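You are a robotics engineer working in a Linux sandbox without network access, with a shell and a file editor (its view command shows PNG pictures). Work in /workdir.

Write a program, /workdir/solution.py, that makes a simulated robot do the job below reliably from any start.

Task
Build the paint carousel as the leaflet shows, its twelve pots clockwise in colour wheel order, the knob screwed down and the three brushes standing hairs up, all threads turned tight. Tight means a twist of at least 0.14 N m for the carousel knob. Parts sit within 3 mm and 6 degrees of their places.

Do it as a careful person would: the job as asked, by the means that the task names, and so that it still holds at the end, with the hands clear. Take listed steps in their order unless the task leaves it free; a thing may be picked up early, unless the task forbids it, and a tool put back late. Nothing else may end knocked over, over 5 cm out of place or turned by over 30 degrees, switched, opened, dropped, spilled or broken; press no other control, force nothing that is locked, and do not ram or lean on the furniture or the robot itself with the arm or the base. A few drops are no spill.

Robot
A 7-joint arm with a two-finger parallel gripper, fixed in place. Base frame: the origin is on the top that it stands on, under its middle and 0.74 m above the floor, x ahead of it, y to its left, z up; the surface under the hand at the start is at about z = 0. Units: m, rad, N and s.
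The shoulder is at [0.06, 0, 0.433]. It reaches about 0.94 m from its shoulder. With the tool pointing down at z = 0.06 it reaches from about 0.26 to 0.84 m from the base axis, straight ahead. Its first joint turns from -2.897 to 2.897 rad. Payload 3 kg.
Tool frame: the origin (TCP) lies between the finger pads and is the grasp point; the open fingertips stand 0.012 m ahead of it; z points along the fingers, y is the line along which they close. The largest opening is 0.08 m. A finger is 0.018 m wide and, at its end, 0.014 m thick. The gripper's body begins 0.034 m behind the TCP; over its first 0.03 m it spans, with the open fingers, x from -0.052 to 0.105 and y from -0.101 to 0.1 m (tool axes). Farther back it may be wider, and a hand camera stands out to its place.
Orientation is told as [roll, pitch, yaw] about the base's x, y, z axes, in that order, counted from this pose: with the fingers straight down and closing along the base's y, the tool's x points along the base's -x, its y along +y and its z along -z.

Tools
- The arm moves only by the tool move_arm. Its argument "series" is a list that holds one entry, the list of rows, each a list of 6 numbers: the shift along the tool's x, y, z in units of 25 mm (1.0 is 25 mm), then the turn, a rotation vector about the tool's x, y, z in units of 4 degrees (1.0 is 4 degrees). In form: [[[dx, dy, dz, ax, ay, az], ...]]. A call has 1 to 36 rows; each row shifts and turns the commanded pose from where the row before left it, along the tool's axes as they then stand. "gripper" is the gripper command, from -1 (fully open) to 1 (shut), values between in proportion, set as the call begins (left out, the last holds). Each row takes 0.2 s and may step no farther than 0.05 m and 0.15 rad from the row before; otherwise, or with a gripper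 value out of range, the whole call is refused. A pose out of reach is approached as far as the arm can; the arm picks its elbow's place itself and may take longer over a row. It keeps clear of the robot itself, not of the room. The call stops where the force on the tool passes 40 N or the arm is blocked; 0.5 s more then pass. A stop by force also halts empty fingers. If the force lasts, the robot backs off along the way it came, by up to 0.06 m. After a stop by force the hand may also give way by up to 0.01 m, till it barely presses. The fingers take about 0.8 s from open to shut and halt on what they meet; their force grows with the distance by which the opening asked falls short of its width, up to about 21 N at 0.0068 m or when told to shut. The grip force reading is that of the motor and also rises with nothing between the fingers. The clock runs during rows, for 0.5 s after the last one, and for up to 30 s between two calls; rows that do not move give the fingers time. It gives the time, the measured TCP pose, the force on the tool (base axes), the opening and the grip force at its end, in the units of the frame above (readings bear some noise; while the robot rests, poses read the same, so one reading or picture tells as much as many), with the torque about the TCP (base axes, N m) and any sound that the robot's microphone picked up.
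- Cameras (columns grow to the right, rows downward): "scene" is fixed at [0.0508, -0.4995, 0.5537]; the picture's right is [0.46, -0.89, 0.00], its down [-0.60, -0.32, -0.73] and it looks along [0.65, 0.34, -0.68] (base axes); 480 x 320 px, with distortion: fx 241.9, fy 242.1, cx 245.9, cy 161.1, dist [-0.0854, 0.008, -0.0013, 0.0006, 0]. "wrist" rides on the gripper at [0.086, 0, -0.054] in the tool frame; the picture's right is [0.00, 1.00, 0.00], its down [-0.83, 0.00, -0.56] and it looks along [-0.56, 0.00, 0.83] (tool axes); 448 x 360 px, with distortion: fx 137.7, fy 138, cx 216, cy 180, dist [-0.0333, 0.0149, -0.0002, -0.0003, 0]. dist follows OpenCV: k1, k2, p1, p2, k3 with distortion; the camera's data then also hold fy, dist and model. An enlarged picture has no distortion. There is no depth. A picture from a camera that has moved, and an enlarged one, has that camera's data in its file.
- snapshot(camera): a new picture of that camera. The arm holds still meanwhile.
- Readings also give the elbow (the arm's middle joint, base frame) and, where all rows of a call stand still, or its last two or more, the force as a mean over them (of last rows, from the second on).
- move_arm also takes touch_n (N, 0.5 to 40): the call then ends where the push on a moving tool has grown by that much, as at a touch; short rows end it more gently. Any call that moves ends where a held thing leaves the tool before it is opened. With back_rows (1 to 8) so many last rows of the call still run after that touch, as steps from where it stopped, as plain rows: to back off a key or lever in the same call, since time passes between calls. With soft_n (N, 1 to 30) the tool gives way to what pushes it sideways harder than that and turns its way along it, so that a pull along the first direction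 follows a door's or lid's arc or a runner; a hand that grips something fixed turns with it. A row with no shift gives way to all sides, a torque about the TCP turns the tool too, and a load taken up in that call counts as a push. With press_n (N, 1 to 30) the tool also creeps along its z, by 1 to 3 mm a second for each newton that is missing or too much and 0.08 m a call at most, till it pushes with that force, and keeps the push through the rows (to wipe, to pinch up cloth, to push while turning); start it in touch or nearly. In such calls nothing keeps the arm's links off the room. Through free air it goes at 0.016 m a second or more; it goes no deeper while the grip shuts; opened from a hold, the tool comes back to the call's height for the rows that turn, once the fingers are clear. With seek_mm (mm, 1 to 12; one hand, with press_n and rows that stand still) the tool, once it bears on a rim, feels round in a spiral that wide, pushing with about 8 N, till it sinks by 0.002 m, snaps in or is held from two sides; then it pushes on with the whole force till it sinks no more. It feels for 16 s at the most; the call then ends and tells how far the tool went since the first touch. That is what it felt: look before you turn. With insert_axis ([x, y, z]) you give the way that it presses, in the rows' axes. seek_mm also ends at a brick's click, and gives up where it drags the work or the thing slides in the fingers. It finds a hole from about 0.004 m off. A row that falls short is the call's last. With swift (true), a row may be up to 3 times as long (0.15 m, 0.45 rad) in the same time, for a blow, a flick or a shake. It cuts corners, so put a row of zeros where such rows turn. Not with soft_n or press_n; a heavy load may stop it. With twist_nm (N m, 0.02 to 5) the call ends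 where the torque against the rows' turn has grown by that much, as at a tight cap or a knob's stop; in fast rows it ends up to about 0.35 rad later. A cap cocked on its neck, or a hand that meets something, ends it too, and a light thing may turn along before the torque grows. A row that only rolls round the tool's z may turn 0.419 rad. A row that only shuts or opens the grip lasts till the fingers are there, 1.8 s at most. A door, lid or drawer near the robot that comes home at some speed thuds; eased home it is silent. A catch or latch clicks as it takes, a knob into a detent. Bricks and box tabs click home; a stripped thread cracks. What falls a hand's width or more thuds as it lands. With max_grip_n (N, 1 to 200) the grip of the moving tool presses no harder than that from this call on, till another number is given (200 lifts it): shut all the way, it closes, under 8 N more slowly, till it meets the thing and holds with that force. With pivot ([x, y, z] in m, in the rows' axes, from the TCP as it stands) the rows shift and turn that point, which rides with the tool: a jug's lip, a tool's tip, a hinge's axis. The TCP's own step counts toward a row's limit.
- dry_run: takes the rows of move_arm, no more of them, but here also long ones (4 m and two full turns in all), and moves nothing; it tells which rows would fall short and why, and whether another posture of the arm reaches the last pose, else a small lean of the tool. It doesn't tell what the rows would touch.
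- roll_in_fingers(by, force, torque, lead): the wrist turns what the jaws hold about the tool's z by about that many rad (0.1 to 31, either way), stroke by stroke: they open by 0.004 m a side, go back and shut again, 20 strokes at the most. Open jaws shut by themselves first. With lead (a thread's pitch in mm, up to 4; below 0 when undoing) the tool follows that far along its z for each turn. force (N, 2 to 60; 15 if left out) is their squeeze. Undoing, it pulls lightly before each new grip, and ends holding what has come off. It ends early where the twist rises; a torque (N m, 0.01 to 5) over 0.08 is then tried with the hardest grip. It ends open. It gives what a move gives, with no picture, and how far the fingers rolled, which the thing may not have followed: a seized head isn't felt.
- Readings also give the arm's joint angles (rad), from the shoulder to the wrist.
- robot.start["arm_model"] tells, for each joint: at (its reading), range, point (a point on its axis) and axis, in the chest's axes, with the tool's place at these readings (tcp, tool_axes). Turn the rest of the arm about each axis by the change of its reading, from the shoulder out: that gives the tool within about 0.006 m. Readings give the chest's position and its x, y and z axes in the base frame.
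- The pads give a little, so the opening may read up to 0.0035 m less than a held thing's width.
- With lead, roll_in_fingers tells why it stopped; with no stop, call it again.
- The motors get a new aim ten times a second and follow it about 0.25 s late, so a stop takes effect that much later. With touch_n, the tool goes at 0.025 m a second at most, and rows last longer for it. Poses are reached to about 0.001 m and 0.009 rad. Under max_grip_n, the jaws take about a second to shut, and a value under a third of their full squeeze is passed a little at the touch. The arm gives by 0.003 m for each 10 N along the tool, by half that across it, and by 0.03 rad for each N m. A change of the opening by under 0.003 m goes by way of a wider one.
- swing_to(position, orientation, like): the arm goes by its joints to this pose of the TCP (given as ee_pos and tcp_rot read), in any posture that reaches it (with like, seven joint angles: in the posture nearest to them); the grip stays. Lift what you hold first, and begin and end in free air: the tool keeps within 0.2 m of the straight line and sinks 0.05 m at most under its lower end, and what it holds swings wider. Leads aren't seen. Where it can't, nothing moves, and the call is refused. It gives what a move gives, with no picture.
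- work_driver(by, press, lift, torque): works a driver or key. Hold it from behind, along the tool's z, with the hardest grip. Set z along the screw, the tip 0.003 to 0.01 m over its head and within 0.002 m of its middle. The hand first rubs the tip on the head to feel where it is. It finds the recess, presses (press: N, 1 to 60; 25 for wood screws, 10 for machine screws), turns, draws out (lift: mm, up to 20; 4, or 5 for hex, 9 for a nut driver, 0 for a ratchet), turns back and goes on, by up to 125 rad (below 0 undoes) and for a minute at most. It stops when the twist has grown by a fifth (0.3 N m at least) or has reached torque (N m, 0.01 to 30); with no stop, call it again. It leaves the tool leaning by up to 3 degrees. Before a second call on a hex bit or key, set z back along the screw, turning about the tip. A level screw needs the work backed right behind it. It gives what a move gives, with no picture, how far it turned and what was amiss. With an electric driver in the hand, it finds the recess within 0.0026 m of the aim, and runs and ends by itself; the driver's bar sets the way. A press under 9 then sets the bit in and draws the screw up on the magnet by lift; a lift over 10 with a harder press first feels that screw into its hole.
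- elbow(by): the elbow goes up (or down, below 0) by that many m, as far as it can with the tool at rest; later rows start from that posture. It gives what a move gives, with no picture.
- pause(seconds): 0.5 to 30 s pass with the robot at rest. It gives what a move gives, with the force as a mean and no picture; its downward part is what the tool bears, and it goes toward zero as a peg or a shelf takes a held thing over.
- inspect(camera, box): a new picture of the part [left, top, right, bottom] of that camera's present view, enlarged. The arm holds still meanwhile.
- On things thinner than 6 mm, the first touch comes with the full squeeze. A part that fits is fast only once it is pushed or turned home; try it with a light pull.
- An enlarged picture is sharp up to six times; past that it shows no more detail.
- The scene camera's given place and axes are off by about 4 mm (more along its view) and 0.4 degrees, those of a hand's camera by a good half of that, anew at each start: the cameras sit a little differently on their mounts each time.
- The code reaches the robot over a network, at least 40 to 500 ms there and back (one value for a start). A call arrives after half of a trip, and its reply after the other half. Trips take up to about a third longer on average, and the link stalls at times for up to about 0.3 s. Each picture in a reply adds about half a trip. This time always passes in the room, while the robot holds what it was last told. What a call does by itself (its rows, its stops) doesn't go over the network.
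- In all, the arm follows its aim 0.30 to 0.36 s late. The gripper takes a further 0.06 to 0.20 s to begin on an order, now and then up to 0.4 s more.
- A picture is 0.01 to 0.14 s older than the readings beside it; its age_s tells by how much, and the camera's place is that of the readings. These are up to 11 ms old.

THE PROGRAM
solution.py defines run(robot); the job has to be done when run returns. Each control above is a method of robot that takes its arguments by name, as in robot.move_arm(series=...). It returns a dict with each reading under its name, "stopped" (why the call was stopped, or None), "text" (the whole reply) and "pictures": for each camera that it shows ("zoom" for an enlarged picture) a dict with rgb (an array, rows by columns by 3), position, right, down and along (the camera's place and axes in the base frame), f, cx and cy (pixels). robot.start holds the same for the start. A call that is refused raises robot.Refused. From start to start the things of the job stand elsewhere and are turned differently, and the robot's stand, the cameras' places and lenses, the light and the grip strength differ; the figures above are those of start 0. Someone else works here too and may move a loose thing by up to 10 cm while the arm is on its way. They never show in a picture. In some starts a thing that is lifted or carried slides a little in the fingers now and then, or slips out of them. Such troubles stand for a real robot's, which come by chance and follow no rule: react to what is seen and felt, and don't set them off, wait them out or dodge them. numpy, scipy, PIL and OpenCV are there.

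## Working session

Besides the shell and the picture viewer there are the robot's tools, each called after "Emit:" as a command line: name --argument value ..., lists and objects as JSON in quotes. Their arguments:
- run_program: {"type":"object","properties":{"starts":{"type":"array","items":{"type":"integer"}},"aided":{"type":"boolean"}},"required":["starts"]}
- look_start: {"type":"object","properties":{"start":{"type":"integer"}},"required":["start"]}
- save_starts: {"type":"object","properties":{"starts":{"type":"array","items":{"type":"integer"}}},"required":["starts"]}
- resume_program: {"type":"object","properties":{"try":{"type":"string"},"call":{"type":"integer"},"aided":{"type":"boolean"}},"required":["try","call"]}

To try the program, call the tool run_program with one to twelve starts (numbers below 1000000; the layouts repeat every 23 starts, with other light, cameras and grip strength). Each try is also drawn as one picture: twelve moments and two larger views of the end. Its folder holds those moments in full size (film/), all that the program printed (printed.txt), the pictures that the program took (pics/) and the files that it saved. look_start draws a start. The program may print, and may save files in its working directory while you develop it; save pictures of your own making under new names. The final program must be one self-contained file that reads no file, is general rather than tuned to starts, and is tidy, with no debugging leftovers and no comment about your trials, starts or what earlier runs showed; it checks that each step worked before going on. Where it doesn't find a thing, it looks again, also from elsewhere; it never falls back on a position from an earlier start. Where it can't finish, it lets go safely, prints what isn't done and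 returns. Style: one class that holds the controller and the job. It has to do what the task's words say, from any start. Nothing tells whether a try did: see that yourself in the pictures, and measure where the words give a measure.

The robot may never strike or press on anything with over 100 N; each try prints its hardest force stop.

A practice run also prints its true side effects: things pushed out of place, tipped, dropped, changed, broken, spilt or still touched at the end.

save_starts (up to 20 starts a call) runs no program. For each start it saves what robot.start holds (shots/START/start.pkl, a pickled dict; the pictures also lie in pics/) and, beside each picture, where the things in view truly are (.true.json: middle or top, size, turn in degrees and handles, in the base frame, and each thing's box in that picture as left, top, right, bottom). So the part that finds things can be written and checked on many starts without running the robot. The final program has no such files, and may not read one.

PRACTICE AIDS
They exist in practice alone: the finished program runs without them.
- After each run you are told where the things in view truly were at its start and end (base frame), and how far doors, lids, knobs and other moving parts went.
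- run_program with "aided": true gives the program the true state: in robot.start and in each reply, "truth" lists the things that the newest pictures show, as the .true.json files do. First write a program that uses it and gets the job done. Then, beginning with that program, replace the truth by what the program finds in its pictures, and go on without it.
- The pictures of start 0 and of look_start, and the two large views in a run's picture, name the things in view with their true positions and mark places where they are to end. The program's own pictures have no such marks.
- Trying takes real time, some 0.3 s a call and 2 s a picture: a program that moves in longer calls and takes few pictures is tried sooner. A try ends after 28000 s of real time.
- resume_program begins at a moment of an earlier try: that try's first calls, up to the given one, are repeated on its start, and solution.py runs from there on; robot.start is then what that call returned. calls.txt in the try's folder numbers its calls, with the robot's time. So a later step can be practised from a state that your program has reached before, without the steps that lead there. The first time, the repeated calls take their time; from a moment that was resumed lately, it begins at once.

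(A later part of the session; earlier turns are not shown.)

```bash
cd /workdir; cat src/45_search.py
```

```text
    # ------------------------------------------------------------ looking for parts

    def survey(self, radius=.35):
        """Sweeps the camera over the table from high up."""
        def station(side):
            return np.r_[WAIST + radius * heading(side), .5, side, .08]

        self.follow(self.within_reach(self.line(self.pose, np.r_[self.tcp[:2], .44, self.pose[3:]]))[0])
        views = []
        for direction in (-1, 1):
            side = 0 if direction < 0 else .45
            while abs(side) < 1.9:
                if self.walls:
                    try:
                        self.travel(station(side))
                    except RuntimeError:
                        break
                elif not self.follow(self.arc(self.pose, station(side), .04)):
                    break
                for box in ([0, 0, 448, 360], [122, 0, 310, 151], [142, 118, 290, 237]):
                    views.append(self.make_view(self.robot.inspect(camera="wrist", box=box)["pictures"]["zoom"]))
                green = is_table(views[-3].rgb[60:225])
                if (green[:, 250:] if direction > 0 else green[:, :182]).mean() < .04:
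                    break
                side += direction * .45
        return views

    def find_all(self, views):
        """Finds the rack and all parts as they stand before the work begins."""
        self.rack = None
        for part in self.parts.values():
            part.state, part.xy = "lost", None
        self.find_rack(views)
        parts = [part for part in self.parts.values() if part.kind != "brush"]
        for large in (True, False):
            group = [part for part in parts if (part.shape.radius > .027) == large]
            for name, xy in self.find_parts(views, group).items():
                guess = changed(self.parts[name], xy=xy)
                self.adopt(self.parts[name], name != "foot" and self.sharpen(views, guess) or guess)

    def get_bearings(self, attempt):
        """Maps the table, calibrates the camera, and maps it again with the calibrated camera."""
        views = self.survey((.35, .42)[attempt % 2])
        self.map_room(views)
        self.find_all(views)
        if "lost" in (self.foot.state, self.parts["block"].state) or not self.rack:
            raise RuntimeError("the foot, the brush block or the rack was not found")
        self.calibrate()
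        self.map_room(views)
        self.fit_leaflet(views)
        self.find_all(views)
        if self.foot.state == "loose":
            self.foot.state = "mounted"

    def sits(self, part, xy, z, tolerance=.0025):
        """Looks at a place from the side, if need be from two; True if the part stands there."""
        form, turn = part.shape, self.pose[3] - bearing(self.pose)
        tolerance = .012 if part.kind == "brush" else tolerance
        for turn in (None, turn + (1.5 if turn < .8 else -1.5)):
            self.look_down(xy, z + form.height + .15 + form.radius / 2, 0, .12, turn)
            view = self.snap(np.r_[xy, z + form.face[1]], form.radius + .025)
            found = self.locate([view], [changed(part, xy=xy, z=z, tilt=0.)], tolerance + .004, part.kind == "brush")
            if found and np.linalg.norm(found.xy - xy) < tolerance:
                return not self.is_overturned(view, found)
        return False

    def floors(self, part, xy):
        """The heights at which a part may rest at a place."""
        away = np.linalg.norm(xy - self.foot.xy)
        if self.parts["turntable"].state == "mounted" and away < SHAPES["turntable"].radius:
            return [POCKETS.rim, POCKETS.floor]
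        if away < self.foot.shape.radius:
            return [.012, .018]
        return [0.] if part.kind == "brush" else sorted({0., part.shape.rest})

    def examine(self, part, xy):
        """Looks at a patch of a part's colour from above and from the side; True if it is that part."""
        form, floors, views = part.shape, self.floors(part, xy), []
        level, size = floors[0] + min(form.radius, form.height / 2), max(form.radius, form.height * .6) + .025
        for back, lean in ((0, .35), (.11, 0)):
            self.look_down(xy, level + .12 + size, lean, back)
            views.append(self.snap(np.r_[xy, level], size))
            self.hide_others(views[-1], part)
            if not back:
                blobs = self.blobs(views, changed(part, xy=xy), level, (xy - size, xy + size), .001)
                if not blobs:
                    return False
                xy = blobs[0].xy
        facings = blobs[0].angle + np.arange(24) * np.pi / 12
        if part.kind == "brush":
            stances = [(tilt, facing) for tilt in (1.57, 1.4, 1.25, 1.1) for facing in facings[::12]]
            shift = (form.height - HANDLE.length) / 2
        else:
            stances, shift = [(0., 0.)] + [(np.pi / 2, facing) for facing in facings if form.height > form.radius], 0
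            stances += [(np.pi, 0.)] * (part.kind == "knob")
        found = self.locate(views, [changed(part, xy=xy + shift * np.sin(tilt) * heading(facing), z=z, tilt=tilt,
                                            facing=facing) for tilt, facing in stances for z in floors], .012, True)
        if not found:
            return False
        self.adopt(part, found)
        if form.printed and part.tilt > 1:
            self.look_down(part.xy, part.z + .17, 0, .11, .8 + wrap(part.facing + np.pi - bearing(part.xy) - .8))
            if self.is_overturned(self.snap(np.r_[part.xy, level], size), part):
                part.tilt, part.facing = np.pi - part.tilt, part.facing + np.pi
        elif not part.tilt and self.is_overturned(views[0], part):
            part.tilt = np.pi
        return True

    def is_overturned(self, view, part):
        """Whether the end taken for a part's top shows blank, though its top bears letters or holes."""
        (turn, shift), (radius, height) = part_frame(part), part.shape.face
        eye = (self.eye(view)[0] - shift) @ turn - [0, 0, height]
        if not part.shape.printed or eye[2] < .3 * np.linalg.norm(eye):
            return False
        face = np.vstack([circle([0, 0, height], radius * share, np.arange(60) * np.pi / 30)
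                          for share in np.linspace(.35, .8, 8)]) @ turn.T + shift
        shades = cv2.remap(view.rgb.sum(2), np.float32(self.project(view, face))[None], None, cv2.INTER_LINEAR)
        return np.mean(np.abs(np.log(shades / np.median(shades))) > .2) < .03

    def find(self, part):
        """Looks for a lost part: where it may have settled, round its last place, then all over the table."""
        near = part.home if part.xy is None else part.xy
        for xy, z, state in self.berths(part) if near is not None else ():
            if np.linalg.norm(xy - near) < .03 and self.sits(part, xy, z):
                self.adopt(part, changed(part, xy=xy, z=z, tilt=0.))
                part.state = state
                return
        for attempt in range(2 * (near is None), 4):
            if attempt < 2:
                self.look_down(near, .33, .35 * (1 - attempt), .12 * attempt, (None, 2.5)[attempt])
                views = [self.snap(), self.snap(np.r_[near, 0], .17)]
            else:
                views = self.survey((.35, .45)[attempt - 2])
            if part.kind == "brush":
                self.find_rack(views)
                if part.state != "lost":
                    return
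            for view in views:
                self.hide_others(view, part)
            for blob in self.blobs(views, part, min(part.shape.radius, .02), self.bounds)[:4]:
                with suppress(RuntimeError):
                    if self.examine(part, blob.xy):
                        return
        raise RuntimeError(f"the {part.name} is nowhere to be seen")

    def berths(self, part):
        """The holes and pegs that a part can drop into or onto: (xy, z, the state it then has)."""
        places = [] if part.home is None else [(part.home, part.shape.rest, "loose")]
        if part.kind == "brush" and self.holes is not None:
            places += [(xy, BRUSH_HOLES.floor, "mounted") for xy in self.holes]
        elif part.kind == "pot" and self.pockets is not None:
            places.append((self.pockets[list(WHEEL).index(part.name)], POCKETS.floor, "mounted"))
        elif part.kind in SEATS and part.kind != "knob":
            places.append((self.foot.xy, SEATS[part.kind], "mounted"))
        return places
```

```bash
cd /workdir; cat src/25_class.py src/27_arm.py src/30_sight.py
```

```text
class CarouselBuilder:
    """The controller and the job.  A step that fails raises RuntimeError."""

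    def __init__(self, robot):
        self.robot = robot
        self.model = {key: np.array(value, float) for key, value in robot.start["arm_model"].items()}
        self.chest = np.array(robot.start["chest position"])
        self.optics = {key: robot.start["pictures"]["wrist"][key] for key in ("f", "cx", "cy")}
        self.lens = np.zeros(6)
        self.tint = self.leaflet = self.rack = self.held = self.hold = self.pockets = self.holes = None
        self.walls, self.reserved, self.way_back, self.twist = [], [], [], 0.
        self.gain = np.ones(3, np.float32)
        self.parts = {}
        for name in ("foot", "washer", "turntable", *WHEEL, "sleeve", "block", "knob",
                     "brush 1", "brush 2", "brush 3"):
            kind = "pot" if name in WHEEL else name.split()[0]
            form = SHAPES[kind]
            self.parts[name] = Record(name=name, kind=kind, shape=form, colour=WHEEL.get(name, form.colour),
                                      state="lost", xy=None, z=form.rest, tilt=0., facing=0., home=None,
                                      sought=False, tries=0)
        self.foot = self.parts["foot"]
        self.pots = [self.parts[name] for name in WHEEL]
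        self.brushes = [part for part in self.parts.values() if part.kind == "brush"]
        self.read(robot.start)

    def standing(self):
        """The parts that stand about on the table, the foot and the brushes apart."""
        return [part for part in self.parts.values()
                if part.state == "loose" and not part.tilt and part.kind not in ("foot", "brush")]

    # ------------------------------------------------------------ the arm and what it must miss

    def forward(self, joints):
        """For rows of joint angles: the tool's place and axes, and each joint's point and axis."""
        model, count = self.model, len(joints)
        turn, shift = np.tile(np.eye(3), (count, 1, 1)), np.tile(self.chest, (count, 1))
        points, axes = [], []
        for k, (point, axis) in enumerate(zip(model["point"], model["axis"])):
            points.append(turn @ point + shift)
            axes.append(turn @ axis)
            turn = turn @ Rotation.from_rotvec(np.outer(joints[:, k] - model["at"][k], axis)).as_matrix()
            shift = points[-1] - turn @ point
        return turn @ model["tcp"] + shift, turn @ model["tool_axes"].T, np.stack(points, 1), np.stack(axes, 1)

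    def inverse(self, poses):
        """Joint angles with the elbow high, and whether they reach each pose."""
        goal, side = tool_axes(poses[:, 3], poses[:, 4]), bearing(poses)
        joints = np.tile([0, .4, 0, 2.0, 0, .7, 0], (len(poses), 1))
        joints[:, 0], joints[:, 6] = side, side - poses[:, 3]
        low, high = self.model["range"].T + [[.06], [-.06]]
        for step in range(45):
            tcp, tool, points, axes = self.forward(joints)
            twist = Rotation.from_matrix(goal @ tool.transpose(0, 2, 1)).as_rotvec()
            error = np.c_[poses[:, :3] - tcp, .3 * twist]
            jacobian = np.concatenate([np.cross(axes, tcp[:, None] - points), .3 * axes], 2)
            pull = np.array([0, 0, 1, 0, .02, 0, 0]) * (2e-3 if step < 33 else 0)
            normal = jacobian @ jacobian.transpose(0, 2, 1) + np.diag(pull + (2e-3 if step < 15 else 2e-4))
            change = np.linalg.solve(normal, jacobian @ error[..., None] - (pull * joints)[..., None])[..., 0]
            joints = np.clip(joints + np.clip(change, -.3, .3), low, high)
        return joints, np.linalg.norm(error, axis=1) < .001

    def obstacles(self, skip=()):
        """Upright cylinders (x, y, radius, bottom, top) and convex blocks (rows of planes)."""
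        low, high = np.array(STAND.low), np.array(STAND.high)
        cylinders = STAND_COLUMNS + self.reserved
        blocks = [box_planes((low + high)[:2] / 2, 0, (high - low)[:2] / 2, low[2], high[2])]
        for part in self.parts.values():
            if part.state == "held" or part.xy is None or part.name in skip:
                continue
            if part.tilt:
                turn, shift = part_frame(part)
                planes = box_planes(np.zeros(2), 0, [part.shape.radius] * 2, 0, part.shape.height)
                normals = planes[:, :3] @ turn.T
                blocks.append(np.c_[normals, planes[:, 3] + normals @ shift])
            else:
                cylinders += [(*part.xy, r, part.z + z0, part.z + z1) for r, z0, z1 in part.shape.solids]
        if self.parts["washer"].home is not None:
            cylinders.append((*self.parts["washer"].home, PEG.radius, 0, PEG.top))
        if self.rack:
            blocks.append(box_planes(self.rack.xy, self.rack.angle, RACK.half, 0, RACK.top))
        if self.leaflet:
            blocks += leaflet_blocks(self.leaflet)
        return cylinders, blocks + [-wall[None] for wall in self.walls]

    def gaps(self, points, radii=0., skip=()):
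        """For each row of points, its distance from each obstacle, up to 0.05."""
        cylinders, blocks = self.obstacles(skip)
        points = points.astype(np.float32)
        radii = np.broadcast_to(np.float32(radii), points.shape[1:2])
        low, high = points.min(0) - radii[:, None] - .05, points.max(0) + radii[:, None] + .05
        result = np.full((len(points), len(cylinders) + len(blocks)), .05)
        for k, (x, y, radius, bottom, top) in enumerate(cylinders):
            near = ((low < [x + radius, y + radius, top]) & (high > [x - radius, y - radius, bottom])).all(1)
            if near.any():
                p = points[:, near]
                across = np.hypot(p[..., 0] - x, p[..., 1] - y) - radius
                along = np.maximum(bottom - p[..., 2], p[..., 2] - top)
                distance = np.where((across > 0) & (along > 0), np.hypot(across, along),
                                    np.maximum(across, along))
                result[:, k] = (distance - radii[near]).min(1)
        for k, planes in enumerate(blocks, len(cylinders)):
            distance = np.max([points @ plane[:3] - plane[3] for plane in np.float32(planes)], 0)
            result[:, k] = (distance - radii).min(1)
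        return np.minimum(result, .05)

    def hand_gaps(self, tcp, tool, opening, load=None, skip=()):
        """Distances of the hand, and of what it holds, from each obstacle and the table."""
        local = np.vstack([HAND, finger_points(opening)] + ([] if load is None else [load]))
        points = local @ tool.transpose(0, 2, 1) + tcp[:, None]
        return np.c_[self.gaps(points, skip=skip), points[:, :len(HAND), 2].min(1).clip(max=.05)]

    def pose_gaps(self, poses, opening, load=None, skip=()):
        return self.hand_gaps(poses[:, :3], tool_axes(poses[:, 3], poses[:, 4]), opening, load, skip)

    def arm_gaps(self, joints):
        """Distances of forearm and wrist from each obstacle and the table."""
        _, _, points, axes = self.forward(joints)
        elbow, wrist, last, along, side = points[:, 3], points[:, 5], points[:, 6], axes[:, 4], axes[:, 5]
        last = last + axes[:, 6] * np.sum((wrist - last) * axes[:, 6], 1, keepdims=True)
        balls = [(elbow, .085), (last, .05), (last + .05 * axes[:, 6], .048), (last - .04 * axes[:, 6], .05)]
        balls += [(wrist - back * along + aside * side, radius) for back, aside, radius in FOREARM]
        centres, radii = np.stack([ball[0] for ball in balls], 1), np.array([ball[1] for ball in balls])
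        return np.c_[self.gaps(centres, radii), (centres[..., 2] - radii).min(1).clip(max=.05)]

    @staticmethod
    def load_points(part, hold):
        """The skin of a part in the tool frame, held as given."""
        return (skin(part.shape) - hold.offset) @ tool_axes(0., hold.lean)

    def load(self):
        return self.load_points(self.held, self.hold) if self.held else None

    # ------------------------------------------------------------ seeing

    def make_view(self, picture):
        """A picture with its colours set by the table's, and what the hand hides in it."""
        rgb = picture["rgb"].astype(np.float32) + 1
        self.balance(rgb)
        axes = np.array([picture["right"], picture["down"], picture["along"]])
        view = Record(rgb=cv2.GaussianBlur(rgb * self.gain, (0, 0), .8), f=picture["f"],
                      centre=np.array([picture["cx"], picture["cy"]]),
                      position=np.array(picture["position"]),
                      axes=Rotation.from_matrix(axes).as_matrix())
        view.clear = np.zeros(rgb.shape[:2], np.uint8)
        view.clear[2:-2, 2:-2] = 1
        view.clear[np.arange(len(rgb)) > view.centre[1] + .72 * view.f] = 0
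        tool = view.axes.T @ CAMERA_AXES
        fingers = (finger_points(self.opening) - CAMERA) @ tool.T + view.position
        for finger in np.split(fingers, 2):
            self.hide(view, finger, .0015 if self.lens.any() else .007)
        return view

    def balance(self, rgb):
        """Follows the camera's exposure and cast by the colour of the green table."""
        pixels = rgb[::4, ::4].reshape(-1, 3)
        pixels = pixels[(pixels[:, 1] > 25) & (pixels.max(1) < 250)]
        tint = np.log(pixels[:, [0, 2]] / pixels[:, 1:2])
        if self.tint is None:
            green = tint[(tint[:, 0] < -.08) & (tint[:, 1] < 0) & (tint[:, 0] > -.7)]
            self.tint = np.median(green, 0)
        guess = self.tint
        for _ in range(3):
            table = np.linalg.norm(tint - guess, axis=1) < .1
            if table.sum() < rgb.size / 48 * .04:
                return
            guess = np.median(tint[table], 0)
        if np.linalg.norm(guess - self.tint) < .15:
            self.gain = TABLE_RGB / np.median(pixels[table], 0)

    def hide(self, view, points, margin=0.):
        """Marks the outline of these points as hidden in a view."""
        eye, axes = self.eye(view)
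        depth = (points - eye) @ axes[2]
        if depth.min() > .005:
            hull = cv2.convexHull(np.int32(np.clip(self.project(view, points), -5000, 5000)))
            cv2.fillConvexPoly(view.clear, hull, 0)
            cv2.polylines(view.clear, [hull], True, 0, 1 + int(2 * margin * view.f / depth.mean()))

    def eye(self, view, lens=None):
        """A view's true place and axes, given the camera's offset on its mount."""
        lens = self.lens if lens is None else lens
        return (view.position + lens[:3] @ view.axes,
                Rotation.from_rotvec(lens[3:]).as_matrix() @ view.axes)

    def project(self, view, points, lens=None):
        eye, axes = self.eye(view, lens)
        local = (points - eye) @ axes.T
        return local[..., :2] / np.maximum(local[..., 2:], 1e-3) * view.f + view.centre

    def chart(self, views, height, low, high, cell):
        """The views laid together on a level plane, as hue, saturation and value."""
        size = tuple(int(n) for n in np.ceil((np.asarray(high) - low) / cell))
        x, y = np.meshgrid(*[np.float32(low[k] + cell * np.arange(size[k])) for k in (0, 1)])
        total, weights = np.zeros(x.shape + (3,), np.float32), np.zeros_like(x)
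        for view in views:
            eye, axes = self.eye(view)
            pinhole = np.array([[view.f, 0, view.centre[0]], [0, view.f, view.centre[1]], [0, 0, 1]])
            plane = axes @ np.c_[[cell, 0, 0], [0, cell, 0], np.r_[low, height] - eye]
            laid = cv2.warpPerspective(np.dstack([view.rgb, np.float32(view.clear)]), pinhole @ plane,
                                       size, flags=cv2.INTER_LINEAR | cv2.WARP_INVERSE_MAP)
            dx, dy, dz = x - eye[0], y - eye[1], height - eye[2]
            ahead = dx * axes[2, 0] + dy * axes[2, 1] + dz * axes[2, 2] > 0
            weight = np.float32((laid[..., 3] > .99) * ahead * (view.f / (dx**2 + dy**2 + dz**2))**2)
            total += laid[..., :3] * weight[..., None]
            weights += weight
        seen = weights > 0
        rgb = np.where(seen[..., None], total / np.maximum(weights, 1e-6)[..., None], TABLE_RGB)
        return Record(rgb=rgb, hsv=cv2.cvtColor(rgb, cv2.COLOR_RGB2HSV), seen=seen, xy=np.dstack([x, y]))

    def map_room(self, views):
        """Finds the table's edges and the leaflet; walls stand at the edges behind it and to its left."""
        chart = self.chart(views, 0, (-.7, -1.2), (1.3, 1.2), .004)
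        green = cv2.morphologyEx(np.uint8(is_table(chart.rgb) & chart.seen), cv2.MORPH_OPEN, np.ones((7, 7)))
        _, labels, stats, _ = cv2.connectedComponentsWithStats(green)
        points = chart.xy[labels == 1 + np.argmax(stats[1:, cv2.CC_STAT_AREA])]
        centre, size, angle = cv2.minAreaRect(points)
        self.table = box_planes(np.array(centre), np.radians(angle), np.array(size) / 2, 0, 0)[2:]
        self.bounds = points.min(0) - .02, points.max(0) + .02
        paper = colour_match(chart.hsv, ((0, 360), (0, .17), (125, 400))) * self.on_table(chart.xy, .02)
        paper = cv2.morphologyEx(np.uint8(paper > .5), cv2.MORPH_CLOSE, np.ones((5, 5)))
        paper = cv2.morphologyEx(paper, cv2.MORPH_OPEN, np.ones((3, 3)))
        _, labels, stats, _ = cv2.connectedComponentsWithStats(paper)
        sheet = chart.xy[labels == 1 + np.argmax(stats[1:, cv2.CC_STAT_AREA])]
        long_sides = self.table[int(size[0] > size[1])::2]
        rear = min(long_sides, key=lambda edge: edge[3] - edge[:2] @ sheet.mean(0))
        back, along = rear[:2], np.array([-rear[1], rear[0]])
        depth = sheet @ back
        front = np.percentile(depth, .5)
        ends = np.percentile(sheet[depth < front + .03] @ along, [.5, 99.5])
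        self.leaflet = Record(middle=back * front + along * ends.mean(), back=back, along=along,
                              half=(LEAFLET.width + abs(LEAFLET.width - np.ptp(ends))) / 2)
        side = max(self.table, key=lambda edge: edge[:2] @ along)
        self.walls = [edge + [0, 0, 0, .002] for edge in (rear, side)]

    def on_table(self, xy, margin=0.):
        return (xy @ self.table[:, :2].T - self.table[:, 3] < -margin).all(-1)

    def open_ground(self, xy):
        """Where on the table a loose thing can be."""
        offset = xy - self.leaflet.middle
        behind = ((offset @ self.leaflet.back > -.005)
                  & (np.abs(offset @ self.leaflet.along) < self.leaflet.half))
        under = ((xy > np.add(STAND.low[:2], .003)) & (xy < np.subtract(STAND.high[:2], .003))).all(-1)
        return self.on_table(xy, .005) & ~behind & ~under

    def find_rack(self, views):
        """Finds the brush rack, if all of it shows, and the brushes that stand in it."""
        cell = .003
        chart = self.chart(views, RACK.top, *self.bounds, cell)
        match, unseen = colour_match(chart.hsv, RACK.colour), np.float32(~chart.seen)
        ground, best = self.open_ground(chart.xy), (0, None, None)
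        if self.rack:
            ground &= np.linalg.norm(chart.xy - self.rack.xy, axis=-1) < .13
            if self.parts["turntable"].xy is not None:
                ground &= np.linalg.norm(chart.xy - self.parts["turntable"].xy, axis=-1) > .15
        grid = np.stack(np.meshgrid(*[np.arange(-32, 33) * cell] * 2), -1)
        for angle in np.radians(np.arange(0, 180, 4)):
            local = np.abs(grid @ np.c_[heading(angle), heading(angle + np.pi / 2)])
            inside = (local < [.066, .017]).all(-1)
            around = (local < [.088, .042]).all(-1) & (local > [.072, .027]).any(-1)
            response = cv2.filter2D(match, -1, np.float32(inside / inside.sum() - around / around.sum()))
            whole = cv2.filter2D(unseen, -1, np.float32(inside | around)) < .5
            _, score, _, (i, j) = cv2.minMaxLoc(response * ground * whole)
            if score > best[0]:
                best = score, chart.xy[j, i].astype(float), angle
        score, xy, angle = best
        if score < .55:
            return
        holes = np.outer([-1, 0, 1], RACK.pitch * heading(angle))
        upright = changed(self.brushes[0], z=SHAPES["brush"].rest, tilt=0.)
        found = [self.sharpen(views, changed(upright, xy=xy + hole), .022) for hole in holes]
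        shifts = [brush.xy - xy - hole for brush, hole in zip(found, holes) if brush]
        self.rack = Record(xy=xy + np.median(shifts or [0], 0), angle=angle)
        racked = [brush for brush in self.brushes if brush.state == "loose" and brush.z == upright.z]
        racked += [brush for brush in self.brushes if brush.state == "lost"]
        for brush, k in zip(racked, sorted(range(3), key=lambda k: found[k] is None)):
            brush.home = self.rack.xy + holes[k]
            if found[k]:
                self.adopt(brush, found[k])
            elif brush.state == "loose":
                brush.state, brush.xy = "lost", brush.home

    def find_parts(self, views, parts, bounds=None, least=.25):
        """Shares the discs seen in these views out among standing parts: {name: xy} of those that show."""
        if not parts:
            return {}
        cell, charts, responses = .002, {}, []
        for part in parts:
            radius, height = part.shape.face
            height += part.z
            if height not in charts:
                charts[height] = self.chart(views, height, *(bounds or self.bounds), cell)
            chart = charts[height]
            responses.append(disc_response(colour_match(chart.hsv, part.colour), radius, cell))
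        ground = self.open_ground(chart.xy)
        if self.rack:
            rack = box_planes(self.rack.xy, self.rack.angle, RACK.half, 0, 0)[2:]
            ground &= (chart.xy @ rack[:, :2].T - rack[:, 3]).max(-1) > .004
        known = ("loose",) if parts[0].state == "mounted" else ("loose", "mounted")
        for other in self.parts.values():
            if other.state in known and all(other is not part for part in parts):
                ground &= np.linalg.norm(chart.xy - other.xy, axis=-1) > other.shape.face[0] + .005
        responses = np.array(responses) * ground
        spots = peaks(responses.max(0), len(parts) + 8, .034 / cell)
        spots = [(slice(max(j - 5, 0), j + 6), slice(max(i - 5, 0), i + 6)) for i, j in spots]
        scores = np.array([[response[spot].max() for spot in spots] for response in responses])
        found = {}
        for k, n in zip(*linear_sum_assignment(-scores)):
            if scores[k, n] > least:
                best = np.argmax(responses[k][spots[n]])
                found[parts[k].name] = chart.xy[spots[n]].reshape(-1, 2)[best].astype(float)
        return found

    def blobs(self, views, part, height, bounds, cell=.002):
        """Middles and long directions of the patches that have a part's colour, the likeliest first."""
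        chart, form = self.chart(views, height, *bounds, cell), part.shape
        colour = HANDLE.colour if part.kind == "brush" else part.colour
        mask = np.uint8((colour_match(chart.hsv, colour) > .5) & self.on_table(chart.xy))
        for operation, size in ((cv2.MORPH_CLOSE, .004), (cv2.MORPH_OPEN, .004),
                                (cv2.MORPH_CLOSE, min(form.height / 2, .024))):
            mask = cv2.morphologyEx(mask, operation, np.ones((int(size / cell) | 1,) * 2))
        count, labels = cv2.connectedComponents(mask)
        found = []
        for label in range(1, count):
            points = chart.xy[labels == label].astype(float)
            share = len(points) * cell**2 / (form.radius * max(1.4 * form.height, 3 * form.radius))
            if .2 < share < 6:
                middle, long_axis = points.mean(0), np.linalg.eigh(np.cov(points.T))[1][:, 1]
                cost = abs(np.log(share)) + (0 if part.xy is None else 3 * np.linalg.norm(middle - part.xy))
                found.append(Record(xy=middle, angle=np.arctan2(*long_axis[::-1]), cost=cost))
        return sorted(found, key=lambda blob: blob.cost)
```

```bash
cd /workdir; sed -n 1,260p src/40_measure.py
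```

```text
    # ------------------------------------------------------------ measuring

    def snap(self, points=None, margin=0.):
        """A wrist picture, enlarged about these points and a margin round them, or of the whole view."""
        size, optics = np.array([448, 360]), self.optics
        low, half = np.zeros(2), size / 2
        if points is not None:
            local = ((np.atleast_2d(points) - self.tcp) @ self.axes - CAMERA) @ CAMERA_AXES.T
            depth = np.maximum(local[:, 2:], .02)
            pixels = local[:, :2] / depth * optics["f"] + [optics["cx"], optics["cy"]]
            room = margin * np.linalg.norm(local, axis=1, keepdims=True) / depth**2 * optics["f"]
            first, last = np.clip((pixels - room).min(0), 0, size), np.clip((pixels + room).max(0), 0, size)
            half = size / 2 * np.clip(((last - first) / size).max(), 1 / 6, 1)
            low = np.clip((first + last) / 2 - half, 0, size - 2 * half)
        box = [int(round(edge)) for edge in (*low, *(low + 2 * half))]
        return self.make_view(self.robot.inspect(camera="wrist", box=box)["pictures"]["zoom"])

    def edges(self, view, points, tangents, reach, lens=None):
        """The strongest edge across the outline near each point: pixels, normals, weights."""
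        pixels = self.project(view, points, lens)
        along = self.project(view, points + 1e-4 * tangents, lens) - pixels
        along /= np.linalg.norm(along, axis=1, keepdims=True) + 1e-12
        normals = np.c_[along[:, 1], -along[:, 0]]
        steps = np.arange(-reach - 1, reach + 1.01, .5)
        profile = 0
        for shift in (-1, 0, 1):
            where = np.float32(pixels[:, None] + shift * along[:, None] + steps[:, None] * normals[:, None])
            profile += cv2.remap(view.rgb, where[..., 0], where[..., 1], cv2.INTER_LINEAR,
                                 borderMode=cv2.BORDER_REPLICATE) / 3
        slope = np.linalg.norm(profile[:, 2:] - profile[:, :-2], axis=2) / (profile[:, 1:-1].mean(2) + 60)
        steps, rows = steps[1:-1], np.arange(len(points))
        best = 1 + np.argmax((slope * np.exp(-.5 * (steps / reach)**2))[:, 1:-1], 1)
        before, peak, after = (slope[rows, best + k] for k in (-1, 0, 1))
        offsets = steps[best] + .5 * np.clip(.5 * (before - after) / np.minimum(before - 2 * peak + after, -1e-9), -1, 1)
        index = np.int32(np.clip(pixels.round(), 0, np.array(view.clear.shape[::-1]) - 1))
        visible = view.clear[index[:, 1], index[:, 0]] > 0
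        weights = visible * (peak >= before) * (peak >= after) * np.minimum(peak / .05, 1)
        return Record(pixels=pixels + offsets[:, None] * normals, normals=normals, weights=weights,
                      offsets=offsets, visible=visible)

    def edge_score(self, view, points, tangents, width):
        """How strongly the picture changes across each of many outlines, 0 to 1."""
        pixels = self.project(view, points)
        along = self.project(view, points + 1e-4 * tangents) - pixels
        across = along[..., ::-1] * [1, -1] / (np.linalg.norm(along, axis=-1, keepdims=True) + 1e-12)
        width = max(1., width * view.f / np.linalg.norm(points.mean((0, 1)) - view.position))
        rgb = cv2.GaussianBlur(view.rgb, (0, 0), width / 2)
        left, right = (cv2.remap(rgb, np.float32(pixels + side * across), None, cv2.INTER_LINEAR,
                                 borderMode=cv2.BORDER_REPLICATE) for side in (-width, width))
        slope = np.linalg.norm(left - right, axis=-1) / ((left + right).mean(-1) / 2 + 60)
        visible = cv2.remap(view.clear, np.float32(pixels), None, cv2.INTER_NEAREST)
        return (np.tanh(slope / .25) * visible).sum(-1) / np.maximum(visible.sum(-1), .6 * points.shape[1])

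    def fit(self, views, outlines, place, guess, reaches=(.002, .001, .0005), spread=None, free_lens=False):
        """Moves an outline onto the edges in the views.

        place(x) gives the outline's turn and shift for the unknowns x; with free_lens the last
        six of them are the camera's offset.  spread holds them near the guess.  Returns x and
        the share of the visible outline that lies on an edge.
        """
        x = guess = np.array(guess, float)

        def lens(x):
            return x[-6:] if free_lens else self.lens

        def posed(x):
            turn, shift = place(x)
            return [(points @ turn.T + shift, tangents @ turn.T) for points, tangents in outlines]

        def find(x, reach):
            return [self.edges(view, points, tangents, max(2., round(reach * scale)), lens(x))
                    for view, (points, tangents), scale in zip(views, posed(x), scales)]

        def misses(x):
            rows = [((self.project(view, points, lens(x)) - edge.pixels) * edge.normals).sum(1) * edge.weights
                    for view, (points, _), edge in zip(views, posed(x), found)]
            return np.concatenate(rows + ([] if spread is None else [(x - guess) / spread]))

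        scales = [view.f / np.linalg.norm(points.mean(0) - view.position)
                  for view, (points, _) in zip(views, posed(x))]
        for reach in reaches:
            found = find(x, reach)
            x = least_squares(misses, x, loss="cauchy", x_scale=1e-3, max_nfev=12,
                              f_scale=max(.6, reach * np.mean(scales) / 4)).x
        support = [np.sum(edge.weights * (np.abs(edge.offsets) < max(1.2, .0005 * scale)))
                   / max(edge.visible.sum(), 20) for edge, scale in zip(find(x, .001), scales)]
        return x, min(support)

    def colour_share(self, view, part, turn, shifts):
        """For each shift of a part, how much of its upper side shows the part's colour there."""
        form, up, colour = part.shape, turn[2], part.colour
        if abs(up[2]) > (.99 if part.kind == "brush" else .7):
            patch = np.vstack([circle([0, 0, form.face[1] * (up[2] > 0)], form.face[0] * share,
                                      np.arange(count) * 2 * np.pi / count) for share, count in ((.5, 8), (.8, 16))])
        else:
            length, colour = (HANDLE.length, HANDLE.colour) if part.kind == "brush" else (form.height, colour)
            patch = np.vstack([circle([0, 0, z], form.grip[0], np.arctan2(up[1], up[0]) + np.array([-.5, 0, .5]))
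                               for z in length * np.array([.06, .12, .3, .5, .7, .78, .86, .94])])
        pixels = np.float32(self.project(view, shifts[:, None] + patch @ turn.T))
        match = colour_match(cv2.cvtColor(view.rgb, cv2.COLOR_RGB2HSV), colour)
        match, visible = (cv2.remap(layer, pixels, None, cv2.INTER_NEAREST) for layer in (match, view.clear))
        return (match * visible).sum(1) / np.maximum(visible.sum(1), 10)

    def outline_in(self, view, part):
        """A part's outline in a view, in its own frame; of a standing brush, the upper end alone."""
        turn, shift = part_frame(part)
        points, tangents = outline(part.shape, (self.eye(view)[0] - shift) @ turn)
        shown = points[:, 2] >= (.08 if part.kind == "brush" and not part.tilt else -1)
        return points[shown], tangents[shown]

    def slide_onto(self, views, part, window):
        """The part, shifted within a window to where edges and colour fit it best, with that score."""
        turn, shift = part_frame(part)
        steps = np.mgrid[-window:window:21j, -window:window:21j, :1].reshape(3, -1).T
        scores = 1
        for view in views:
            points, tangents = self.outline_in(view, part)
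            colour = self.colour_share(view, part, turn, shift + steps)
            scores *= (colour > .3) * np.minimum(colour, .8) * self.edge_score(
                view, points @ turn.T + (shift + steps)[:, None], tangents @ turn.T, window / 10)
        return changed(part, xy=part.xy + steps[np.argmax(scores), :2], score=scores.max())

    def fit_part(self, views, part, reach, free):
        """The part as it best meets the edges, with its support; unless free, height and tilt are kept."""
        form, (turn, shift) = part.shape, part_frame(part)
        half = np.array([0, 0, form.height / 2])

        def place(x):
            turned = Rotation.from_rotvec(x[3:]).as_matrix() @ turn
            return turned, shift + turn @ half + x[:3] - turned @ half

        spread = [1, 1, .001, .03, .03, .03] if free else [1, 1, 1e-7, 1e-6, 1e-6, .05 if part.tilt else 1e-6]
        x, support = self.fit(views, [self.outline_in(view, part) for view in views], place, np.zeros(6),
                              (reach,) * (1 + 2 * free) + (.001, .0005), spread)
        turned, moved = place(x)
        found = changed(part, xy=part.xy + x[:2], facing=np.arctan2(turned[1, 2], turned[0, 2]), score=support)
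        if free:
            tilt = np.arccos(turned[2, 2].clip(-1, 1))
            z = moved[2] - stance(form, found.xy, 0, tilt)[1][2]
            square = round(tilt / (np.pi / 2)) * np.pi / 2
            found.tilt = square if abs(tilt - square) * max(form.radius, form.height / 2) < .002 else tilt
            found.z = part.z if z < part.z + .003 else z
        return found

    def locate(self, views, guesses, window=.012, free=False):
        """The best of some guesses at how a part stands or lies, made exact; None if none shows."""
        guesses = sorted((self.slide_onto(views, guess, window) for guess in guesses), key=lambda guess: -guess.score)
        found = [self.fit_part(views, guess, max(window / 8, .0015), free) for guess in guesses[:6] if guess.score > 0]
        return max((part for part in found if part.score > .35), key=lambda part: part.score, default=None)

    @staticmethod
    def adopt(part, found):
        """Takes a measured place as the part's own."""
        part.xy, part.z, part.tilt, part.facing, part.state = found.xy, found.z, found.tilt, found.facing, "loose"
        if part.z == part.shape.rest > 0 and not part.tilt:
            part.home = part.xy

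    def sharpen(self, views, part, window=.012):
        """The part as measured in the view that shows it best; None if it does not show there."""
        def quality(view):
            point = np.r_[part.xy, part.z + part.shape.face[1]]
            column, row = np.int32(self.project(view, point))
            shown = 0 <= row < len(view.clear) and 0 <= column < view.clear.shape[1] and view.clear[row, column]
            return shown * view.f / np.linalg.norm(point - view.position)**3

        return self.locate([max(views, key=quality)], [part], window)

    def calibrate(self):
        """Finds the camera's offset on its mount from views all round the brush block."""
        block, views, places = self.parts["block"], [], []
        for k, turn in enumerate(np.linspace(-1.5, 3.2, 6)):
            lean, height, back = (.35, .17, 0) if k % 2 else (0, .27, .1)
            try:
                self.look_down(block.xy, height, lean, back, turn)
            except RuntimeError:
                continue
            view = self.snap(np.r_[block.xy, .04], .05)
            rough = self.find_parts([view], [block], (block.xy - .07, block.xy + .07))
            found = rough and self.locate([view], [changed(block, xy=rough["block"])])
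            if found:
                views.append(view)
                places.append(found.xy)
        if len(views) < 4:
            raise RuntimeError("the brush block was not seen from enough sides")
        rim = ring_outline([[0, 0, block.shape.height]], block.shape.radius)
        x, support = self.fit(views, [rim] * len(views), lambda x: (np.eye(3), np.r_[x[:2], 0]),
                              np.r_[np.mean(places, 0), self.lens],
                              (.012, .008, .005, .003, .002, .001, .0005, .0005),
                              np.r_[1, 1, [.004] * 3, [.006] * 3], free_lens=True)
        if support < .4:
            raise RuntimeError("the views of the brush block disagree")
        block.xy, self.lens = x[:2], x[2:]

    def fit_leaflet(self, views):
        """Fits the leaflet's lower and side edges exactly."""
        sheet = self.leaflet
        along, up = np.r_[sheet.along, 0], np.r_[LEAFLET.run * sheet.back, LEAFLET.top]
        steps = np.linspace(.04, .96, 40)[:, None]
        shown = joined(((steps - .5) * LEAFLET.width * along, np.tile(along, (40, 1))),
                       *[(side * LEAFLET.width * along + steps * up, np.tile(up, (40, 1))) for side in (-.5, .5)])

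        def place(x):
            return turn_z(x[2]), np.r_[sheet.middle + x[0] * sheet.back + x[1] * sheet.along, 0]

        views = sorted(views, key=lambda view: np.linalg.norm(view.position[:2] - sheet.middle))[:12]
        starts = np.mgrid[-.012:.0121:.004, -.06:.0601:.004, :1].reshape(3, -1).T
        points = shown[0] + np.array([place(x)[1] for x in starts])[:, None]
        best = starts[np.argmax(sum(self.edge_score(view, points, shown[1], .004) for view in views))]
        x, _ = self.fit(views, [shown] * len(views), place, best, (.008, .005, .003, .002), (.01, .01, .02))
        turn, shift = place(x)
        self.leaflet = Record(middle=shift[:2], back=turn[:2, :2] @ sheet.back, along=turn[:2, :2] @ sheet.along,
                              half=LEAFLET.width / 2 + .001)

    def follow_moves(self):
        """Looks round, and goes after any standing part that seems moved; True if the hand did go."""
        view = self.snap()
        self.hide_tall(view)
        middle, went = view.position[:2], False
        near = [part for part in self.standing() if np.linalg.norm(part.xy - middle) < .4 and part.z < .02]
        for name, xy in self.find_parts([view], near, (middle - .3, middle + .3), .6).items():
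            part = self.parts[name]
            if (.015 < np.linalg.norm(xy - part.xy) < .15
                    and self.colour_share(view, part, np.eye(3), np.r_[part.xy, part.z][None]) < .3):
                self.look_down(xy, .3)
                close = self.snap(np.c_[[xy, part.xy], [part.z] * 2], part.shape.radius + .04)
                self.hide_tall(close)
                self.adopt(part, self.locate([close], [changed(part, xy=xy), part], .024) or part)
                went = True
        return went

    def hide_fixtures(self, view):
        """Hides the arm's stand and, once it is bare, the washer's peg in a view."""
        self.hide(view, box_skin(STAND.low, STAND.high, 1))
        washer = self.parts["washer"]
        if washer.state == "mounted" and washer.home is not None:
            self.hide(view, ring_outline([[*washer.home, z] for z in (0, PEG.top)], PEG.radius)[0])

    def hide_brushes(self, view):
        """Hides the brushes that stand in the block."""
        for brush in self.brushes:
            if brush.state == "mounted":
                self.hide_part(view, brush)

    def hide_tall(self, view):
        """Hides the fixtures, the held part and the growing carousel in a view."""
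        self.hide_fixtures(view)
        if self.held:
            self.hide(view, self.load() @ self.axes.T + self.tcp, .002)
        for part in self.parts.values():
            if part.state == "mounted":
                self.hide_part(view, part)

    def hide_part(self, view, part, above=-1.):
        """Hides those pieces of a part that reach above a height."""
        turn, shift = part_frame(part)
        for radius, z0, z1 in part.shape.solids:
            points = ring_outline([[0, 0, z0], [0, 0, z1]], radius + .002)[0] @ turn.T + shift
            if points[:, 2].max() > above:
                self.hide(view, points)
```

```bash
cd /workdir; sed -n 261,500p src/40_measure.py
```

```text
    def hide_others(self, view, part):
        """Hides all that is known, bar one part and the broad discs that it may lie on."""
        sheet = self.leaflet
        self.hide_fixtures(view)
        self.hide(view, np.array([[*sheet.middle + side * sheet.half * sheet.along + up * LEAFLET.run * sheet.back,
                                   up * LEAFLET.top] for side in (-1, 1) for up in (0, 1)]))
        for other in self.parts.values():
            if other.state in ("loose", "mounted") and other is not part:
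                self.hide_part(view, other, {"foot": .03, "turntable": other.z + .02}.get(other.kind, -1.))

    def measure_post(self):
        """Finds the post from above, and what now lies around it; searches wider if it has been moved."""
        foot = self.foot
        self.look_down(foot.xy, .3)
        if self.follow_moves():
            self.look_down(foot.xy, .3)
        xy = self.sight_post(foot.xy)
        for base in [self.parts[name] for name in ("block", "turntable", "foot")]:
            if xy is None and base.state == "mounted":
                found = self.find_parts([self.snap(np.r_[foot.xy, 0], .24)], [base], (foot.xy - .27, foot.xy + .27))
                if found:
                    self.look_down(found[base.name], .3)
                    xy = self.sight_post(found[base.name])
        if xy is None:
            raise RuntimeError("the post does not show")
        shift = xy - foot.xy
        for part in self.parts.values():
            if part.state == "mounted":
                part.xy = part.xy + shift

    def sight_post(self, near):
        """The post's exact place near a guess, by its tip or by the block on it; None if it is not there."""
        block = self.parts["block"]
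        marks = [(block.shape.radius, BRUSH_HOLES.rim)] if block.state == "mounted" else self.foot.shape.marks
        view = self.snap(np.r_[near, POST.top], marks[-1][0] + .016)
        points, tangents = joined(*[ring_outline([[0, 0, z]], radius) for radius, z in marks])
        shifts = np.mgrid[-.014:.014:.0005, -.014:.014:.0005, :1].reshape(3, -1).T + np.r_[near, 0]
        rough = shifts[np.argmax(self.edge_score(view, points + shifts[:, None], tangents, .0005))]
        xy, support = self.fit([view], [(points, tangents)], lambda x: (np.eye(3), np.r_[x, 0]), rough[:2],
                               (.0005, .0005))
        return xy if support > .5 else None

    def measure_part(self, part):
        """Measures a part afresh: from where the hand waits over it or, failing that, from above."""
        turn, shift = part_frame(part)
        points = skin(part.shape) @ turn.T + shift
        for again in (False, True):
            if again:
                self.look_down(part.xy, points[:, 2].max() + .17, .2, .06)
            view = self.snap(points[points[:, 2] > points[:, 2].max() - .07], .016)
            if part.z < .02:
                self.hide_tall(view)
            found = self.locate([view], [part])
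            if found:
                self.adopt(part, self.locate([view], [found]) or found)
                return
        part.state = "lost"
        raise RuntimeError(f"the {part.name} is not where it was")

    def view_held(self):
        """An enlarged picture of the held part, and a rule that gives its turn and shift for a hold."""
        part = self.held
        core = np.linalg.norm(skin(part.shape)[:, :2], axis=1) < .05
        view = self.snap(self.load()[core] @ self.axes.T + self.tcp, .014 if part.kind == "brush" else .009)
        tool = view.axes.T @ CAMERA_AXES
        tcp, tool = view.position - tool @ CAMERA, self.axes

        def place(x):
            turn = tool @ tool_axes(0., x[3]).T
            return turn, tcp - turn @ x[:3]

        return view, place

    def learn_hold(self, resting):
        """Finds where a freshly gripped part is in the hand, and where exactly its edges show.

        If it does not show well where it still rests, that is left for later.
        """
        view, place = self.view_held()
        hold, (eye, axes) = self.hold, self.eye(view)
        x = np.r_[hold.offset, hold.lean]
        for _ in range(1 if resting else 2):
            turn, shift = place(x)
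            points, tangents = outline(self.held.shape, (eye - shift) @ turn)
            x, support = self.search_hold(view, place, (points, tangents), x, resting)
        if resting and support < .45:
            return
        if support < .3:
            raise RuntimeError(f"the {self.held.name} does not sit properly in the hand")
        turn, shift = place(x)
        points = points @ turn.T + shift
        depth = (points - eye) @ axes[2] / view.f
        edge = self.edges(view, points, tangents @ turn.T, max(2., round(.0006 / depth.mean())))
        points += (edge.offsets * depth)[:, None] * edge.normals @ axes[:2]
        self.hold = changed(hold, offset=x[:3], lean=x[3],
                            outline=(((points - shift) @ turn)[edge.weights > .5], tangents[edge.weights > .5]))

    def search_hold(self, view, place, shown, start, resting=False):
        """The offset and lean, near a start, at which the held part's outline meets its edges; and the support.

        While the part still rests on something, its height and tilt are known; once lifted, it tends to sink.
        """
        def doubt(change):
            return np.abs(change) @ [4, 60, 4, .2] + 40 * np.maximum(-change[..., 2], 0) * (not resting)

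        if resting:
            level = np.array([np.cos(self.hold.tilt), 0, np.sin(self.hold.tilt), 0])
            changes, spread = np.outer(np.arange(-.004, .0041, .0005), level), np.abs(level) / 1e3 + [0, .0003, 0, 0]
        else:
            tilt = .4 * (self.held.kind in ("pot", "turntable"))
            changes = np.mgrid[-.009:.0121:.001, :1, -.006:.0121:.002, -tilt:tilt + .001:.08].reshape(4, -1).T
            spread = np.array([.003, .0003, .001, .01 if tilt else 1e-4])
        turns, shifts = map(np.array, zip(*map(place, start + changes)))
        turns = turns.transpose(0, 2, 1)
        scores = self.edge_score(view, shown[0] @ turns + shifts[:, None], shown[1] @ turns, .0007) - doubt(changes)
        fits = [self.fit([view], [shown], place, start + change, (.001, .0005, .0005), spread + 1e-6)
                for change in changes[np.argsort(-scores)[:5]]]
        return max(fits, key=lambda fit: fit[1] - 2 * doubt(fit[0] - start))

    def measure_hold(self):
        """Measures how the held part now sits between the fingers; True if it has slid."""
        if self.held.kind == "brush":
            return self.measure_brush()
        if self.hold.outline is None:
            self.learn_hold(False)
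            return True
        view, place = self.view_held()
        start = np.r_[self.hold.offset, self.hold.lean]
        x, support = self.fit([view], [self.hold.outline], place, start, (.0005,), (1, 1, 1e-7, 1e-6))
        if support > .7 and np.linalg.norm(x - start) < .0005:
            return False
        x, support = self.search_hold(view, place, self.hold.outline, start)
        if support < .4:
            raise RuntimeError(f"the {self.held.name} does not sit properly in the hand")
        self.hold = changed(self.hold, offset=x[:3], lean=x[3])
        return np.linalg.norm((x - start) * [1, 1, 1, self.held.shape.height / 2]) > .0007

    def measure_brush(self):
        """As measure_hold, for a brush: the end of its blue handle tells the slide, its lower tip the lean."""
        view, place = self.view_held()
        x = np.r_[self.hold.offset, self.hold.lean]
        turn, shift = place(x)
        eye = (self.eye(view)[0] - shift) @ turn
        points, tangents = outline(self.held.shape, eye)
        tip, plain = points[:, 2] < .005, changed(view, clear=np.ones_like(view.clear))
        self.hide_brushes(plain)
        slides = np.arange(-.008, .016, .0002)
        line = [self.held.shape.grip[0] * np.sign(eye[0]), 0, HANDLE.length] - np.outer(slides, [0, 0, 1])
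        pixels = np.float32(self.project(view, line @ turn.T + shift))[None]
        blue = colour_match(cv2.cvtColor(cv2.remap(view.rgb, pixels, None, cv2.INTER_LINEAR), cv2.COLOR_RGB2HSV),
                            HANDLE.colour)[0]
        end = np.argmin(np.cumsum(blue - .5))
        if 8 < end < len(slides) - 8 and cv2.remap(plain.clear, pixels, None, cv2.INTER_NEAREST).all():
            x[2] += slides[end]
        if place(x)[1][2] > SEATS["knob"] + SHAPES["knob"].height:
            leans = np.arange(-.09, .091, .003)
            turns, shifts = map(np.array, zip(*[place(x + [0, 0, 0, lean]) for lean in leans]))
            turns = turns.transpose(0, 2, 1)
            scores = self.edge_score(view, points[tip] @ turns + shifts[:, None], tangents[tip] @ turns, .0005)
            rough = x + [0, 0, 0, leans[np.argmax(scores - 2 * np.abs(leans))]]
            exact, support = self.fit([view], [(points[tip], tangents[tip])], place, rough, (.001,),
                                      (1e-6, .001, 1e-6, .05))
            x[3] = exact[3] if support > .5 else x[3]
        self.hold = changed(self.hold, offset=x[:3], lean=x[3])
        return np.linalg.norm(place(x)[1] - shift) > .0015

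    def fit_turned(self, view, shown, period):
        """The turn about the post at which an outline centred on it best meets the edges."""
        angles = np.arange(0, period, .0005 / np.linalg.norm(shown[0][:, :2], axis=1).mean())
        turns = np.array([turn_z(angle).T for angle in angles])
        return angles[np.argmax(self.edge_score(view, shown[0] @ turns + np.r_[self.foot.xy, 0],
                                                shown[1] @ turns, .0012))]

    def read_wheel(self):
        """Looks down on the turntable: finds its pockets, and which pots sit in theirs."""
        self.look_down(self.foot.xy, .43 if any(brush.state == "mounted" for brush in self.brushes) else .3)
        view = self.snap(np.r_[self.foot.xy, .06], .135)
        self.hide_brushes(view)
        top, steps = POCKETS.floor + .046, -np.arange(12) * np.pi / 6
        chart = self.chart([view], top, self.foot.xy - .14, self.foot.xy + .14, .001)
        angles = np.radians(np.arange(360))
        cells = np.int32((.14 + POCKETS.ring * heading(angles)) / .001)
        shows = np.array([disc_response(colour_match(chart.hsv, pot.colour), .017, .001)[cells[:, 1], cells[:, 0]]
                          for pot in self.pots])
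        mounted = np.array([pot.state == "mounted" for pot in self.pots])
        if mounted.any():
            total = sum(np.roll(shows[k], 30 * k) for k in np.flatnonzero(mounted))
            angle = angles[np.argmax(total)]
        else:
            pockets = ring_outline(circle([0, 0, POCKETS.rim], POCKETS.ring, steps), POCKETS.radius)
            angle = self.fit_turned(view, pockets, np.pi / 6) + steps
            angle = angle[np.argmax(heading(angle + .3) @ self.leaflet.back)]
        own = np.int32(np.degrees(angle + steps).round()) % 360
        hidden = cv2.blur(np.float32(chart.seen), (30, 30))[cells[own, 1], cells[own, 0]] < .7
        seated = mounted & (hidden | (shows[np.arange(12), own] > .3))
        centres = circle([0, 0, 0], POCKETS.ring, steps)
        shown = joined(*[ring_outline([centre + [0, 0, top if full else POCKETS.rim]],
                                      .0165 if full else POCKETS.radius) for centre, full in zip(centres, seated)])
        x, support = self.fit([view], [shown], lambda x: (turn_z(x[2]), np.r_[x[:2], 0]),
                              np.r_[self.foot.xy, angle], (.003, .002, .001, .001))
        if support < .3 or np.linalg.norm(x[:2] - self.foot.xy) > .004:
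            raise RuntimeError("the turntable's pockets do not show")
        self.pockets = x[:2] + POCKETS.ring * heading(x[2] + steps)
        for k in np.flatnonzero(mounted):
            self.pots[k].xy, self.pots[k].state = self.pockets[k], "mounted" if seated[k] else "lost"

    def read_block(self):
        """Looks down on the mounted block and finds its empty brush holes."""
        self.look_down(self.foot.xy, .3)
        view = self.snap(np.r_[self.foot.xy, BRUSH_HOLES.rim], .04)
        self.hide_brushes(view)
        steps = np.arange(3) * 2 * np.pi / 3
        holes = ring_outline(circle([0, 0, BRUSH_HOLES.rim], BRUSH_HOLES.ring, steps), BRUSH_HOLES.radius)
        angle = self.fit_turned(view, holes, 2 * np.pi / 3)
        shown = joined(holes, ring_outline([[0, 0, BRUSH_HOLES.rim]], SHAPES["block"].radius))
        x, support = self.fit([view], [shown], lambda x: (turn_z(x[2]), np.r_[x[:2], 0]),
                              np.r_[self.foot.xy, angle])
        if support < .4 or np.linalg.norm(x[:2] - self.foot.xy) > .003:
            raise RuntimeError("the block's holes do not show")
        self.holes = [xy for xy in x[:2] + BRUSH_HOLES.ring * heading(x[2] + steps)
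                      if all(np.linalg.norm(xy - brush.xy) > .015 for brush in self.brushes if brush.state == "mounted")]
```

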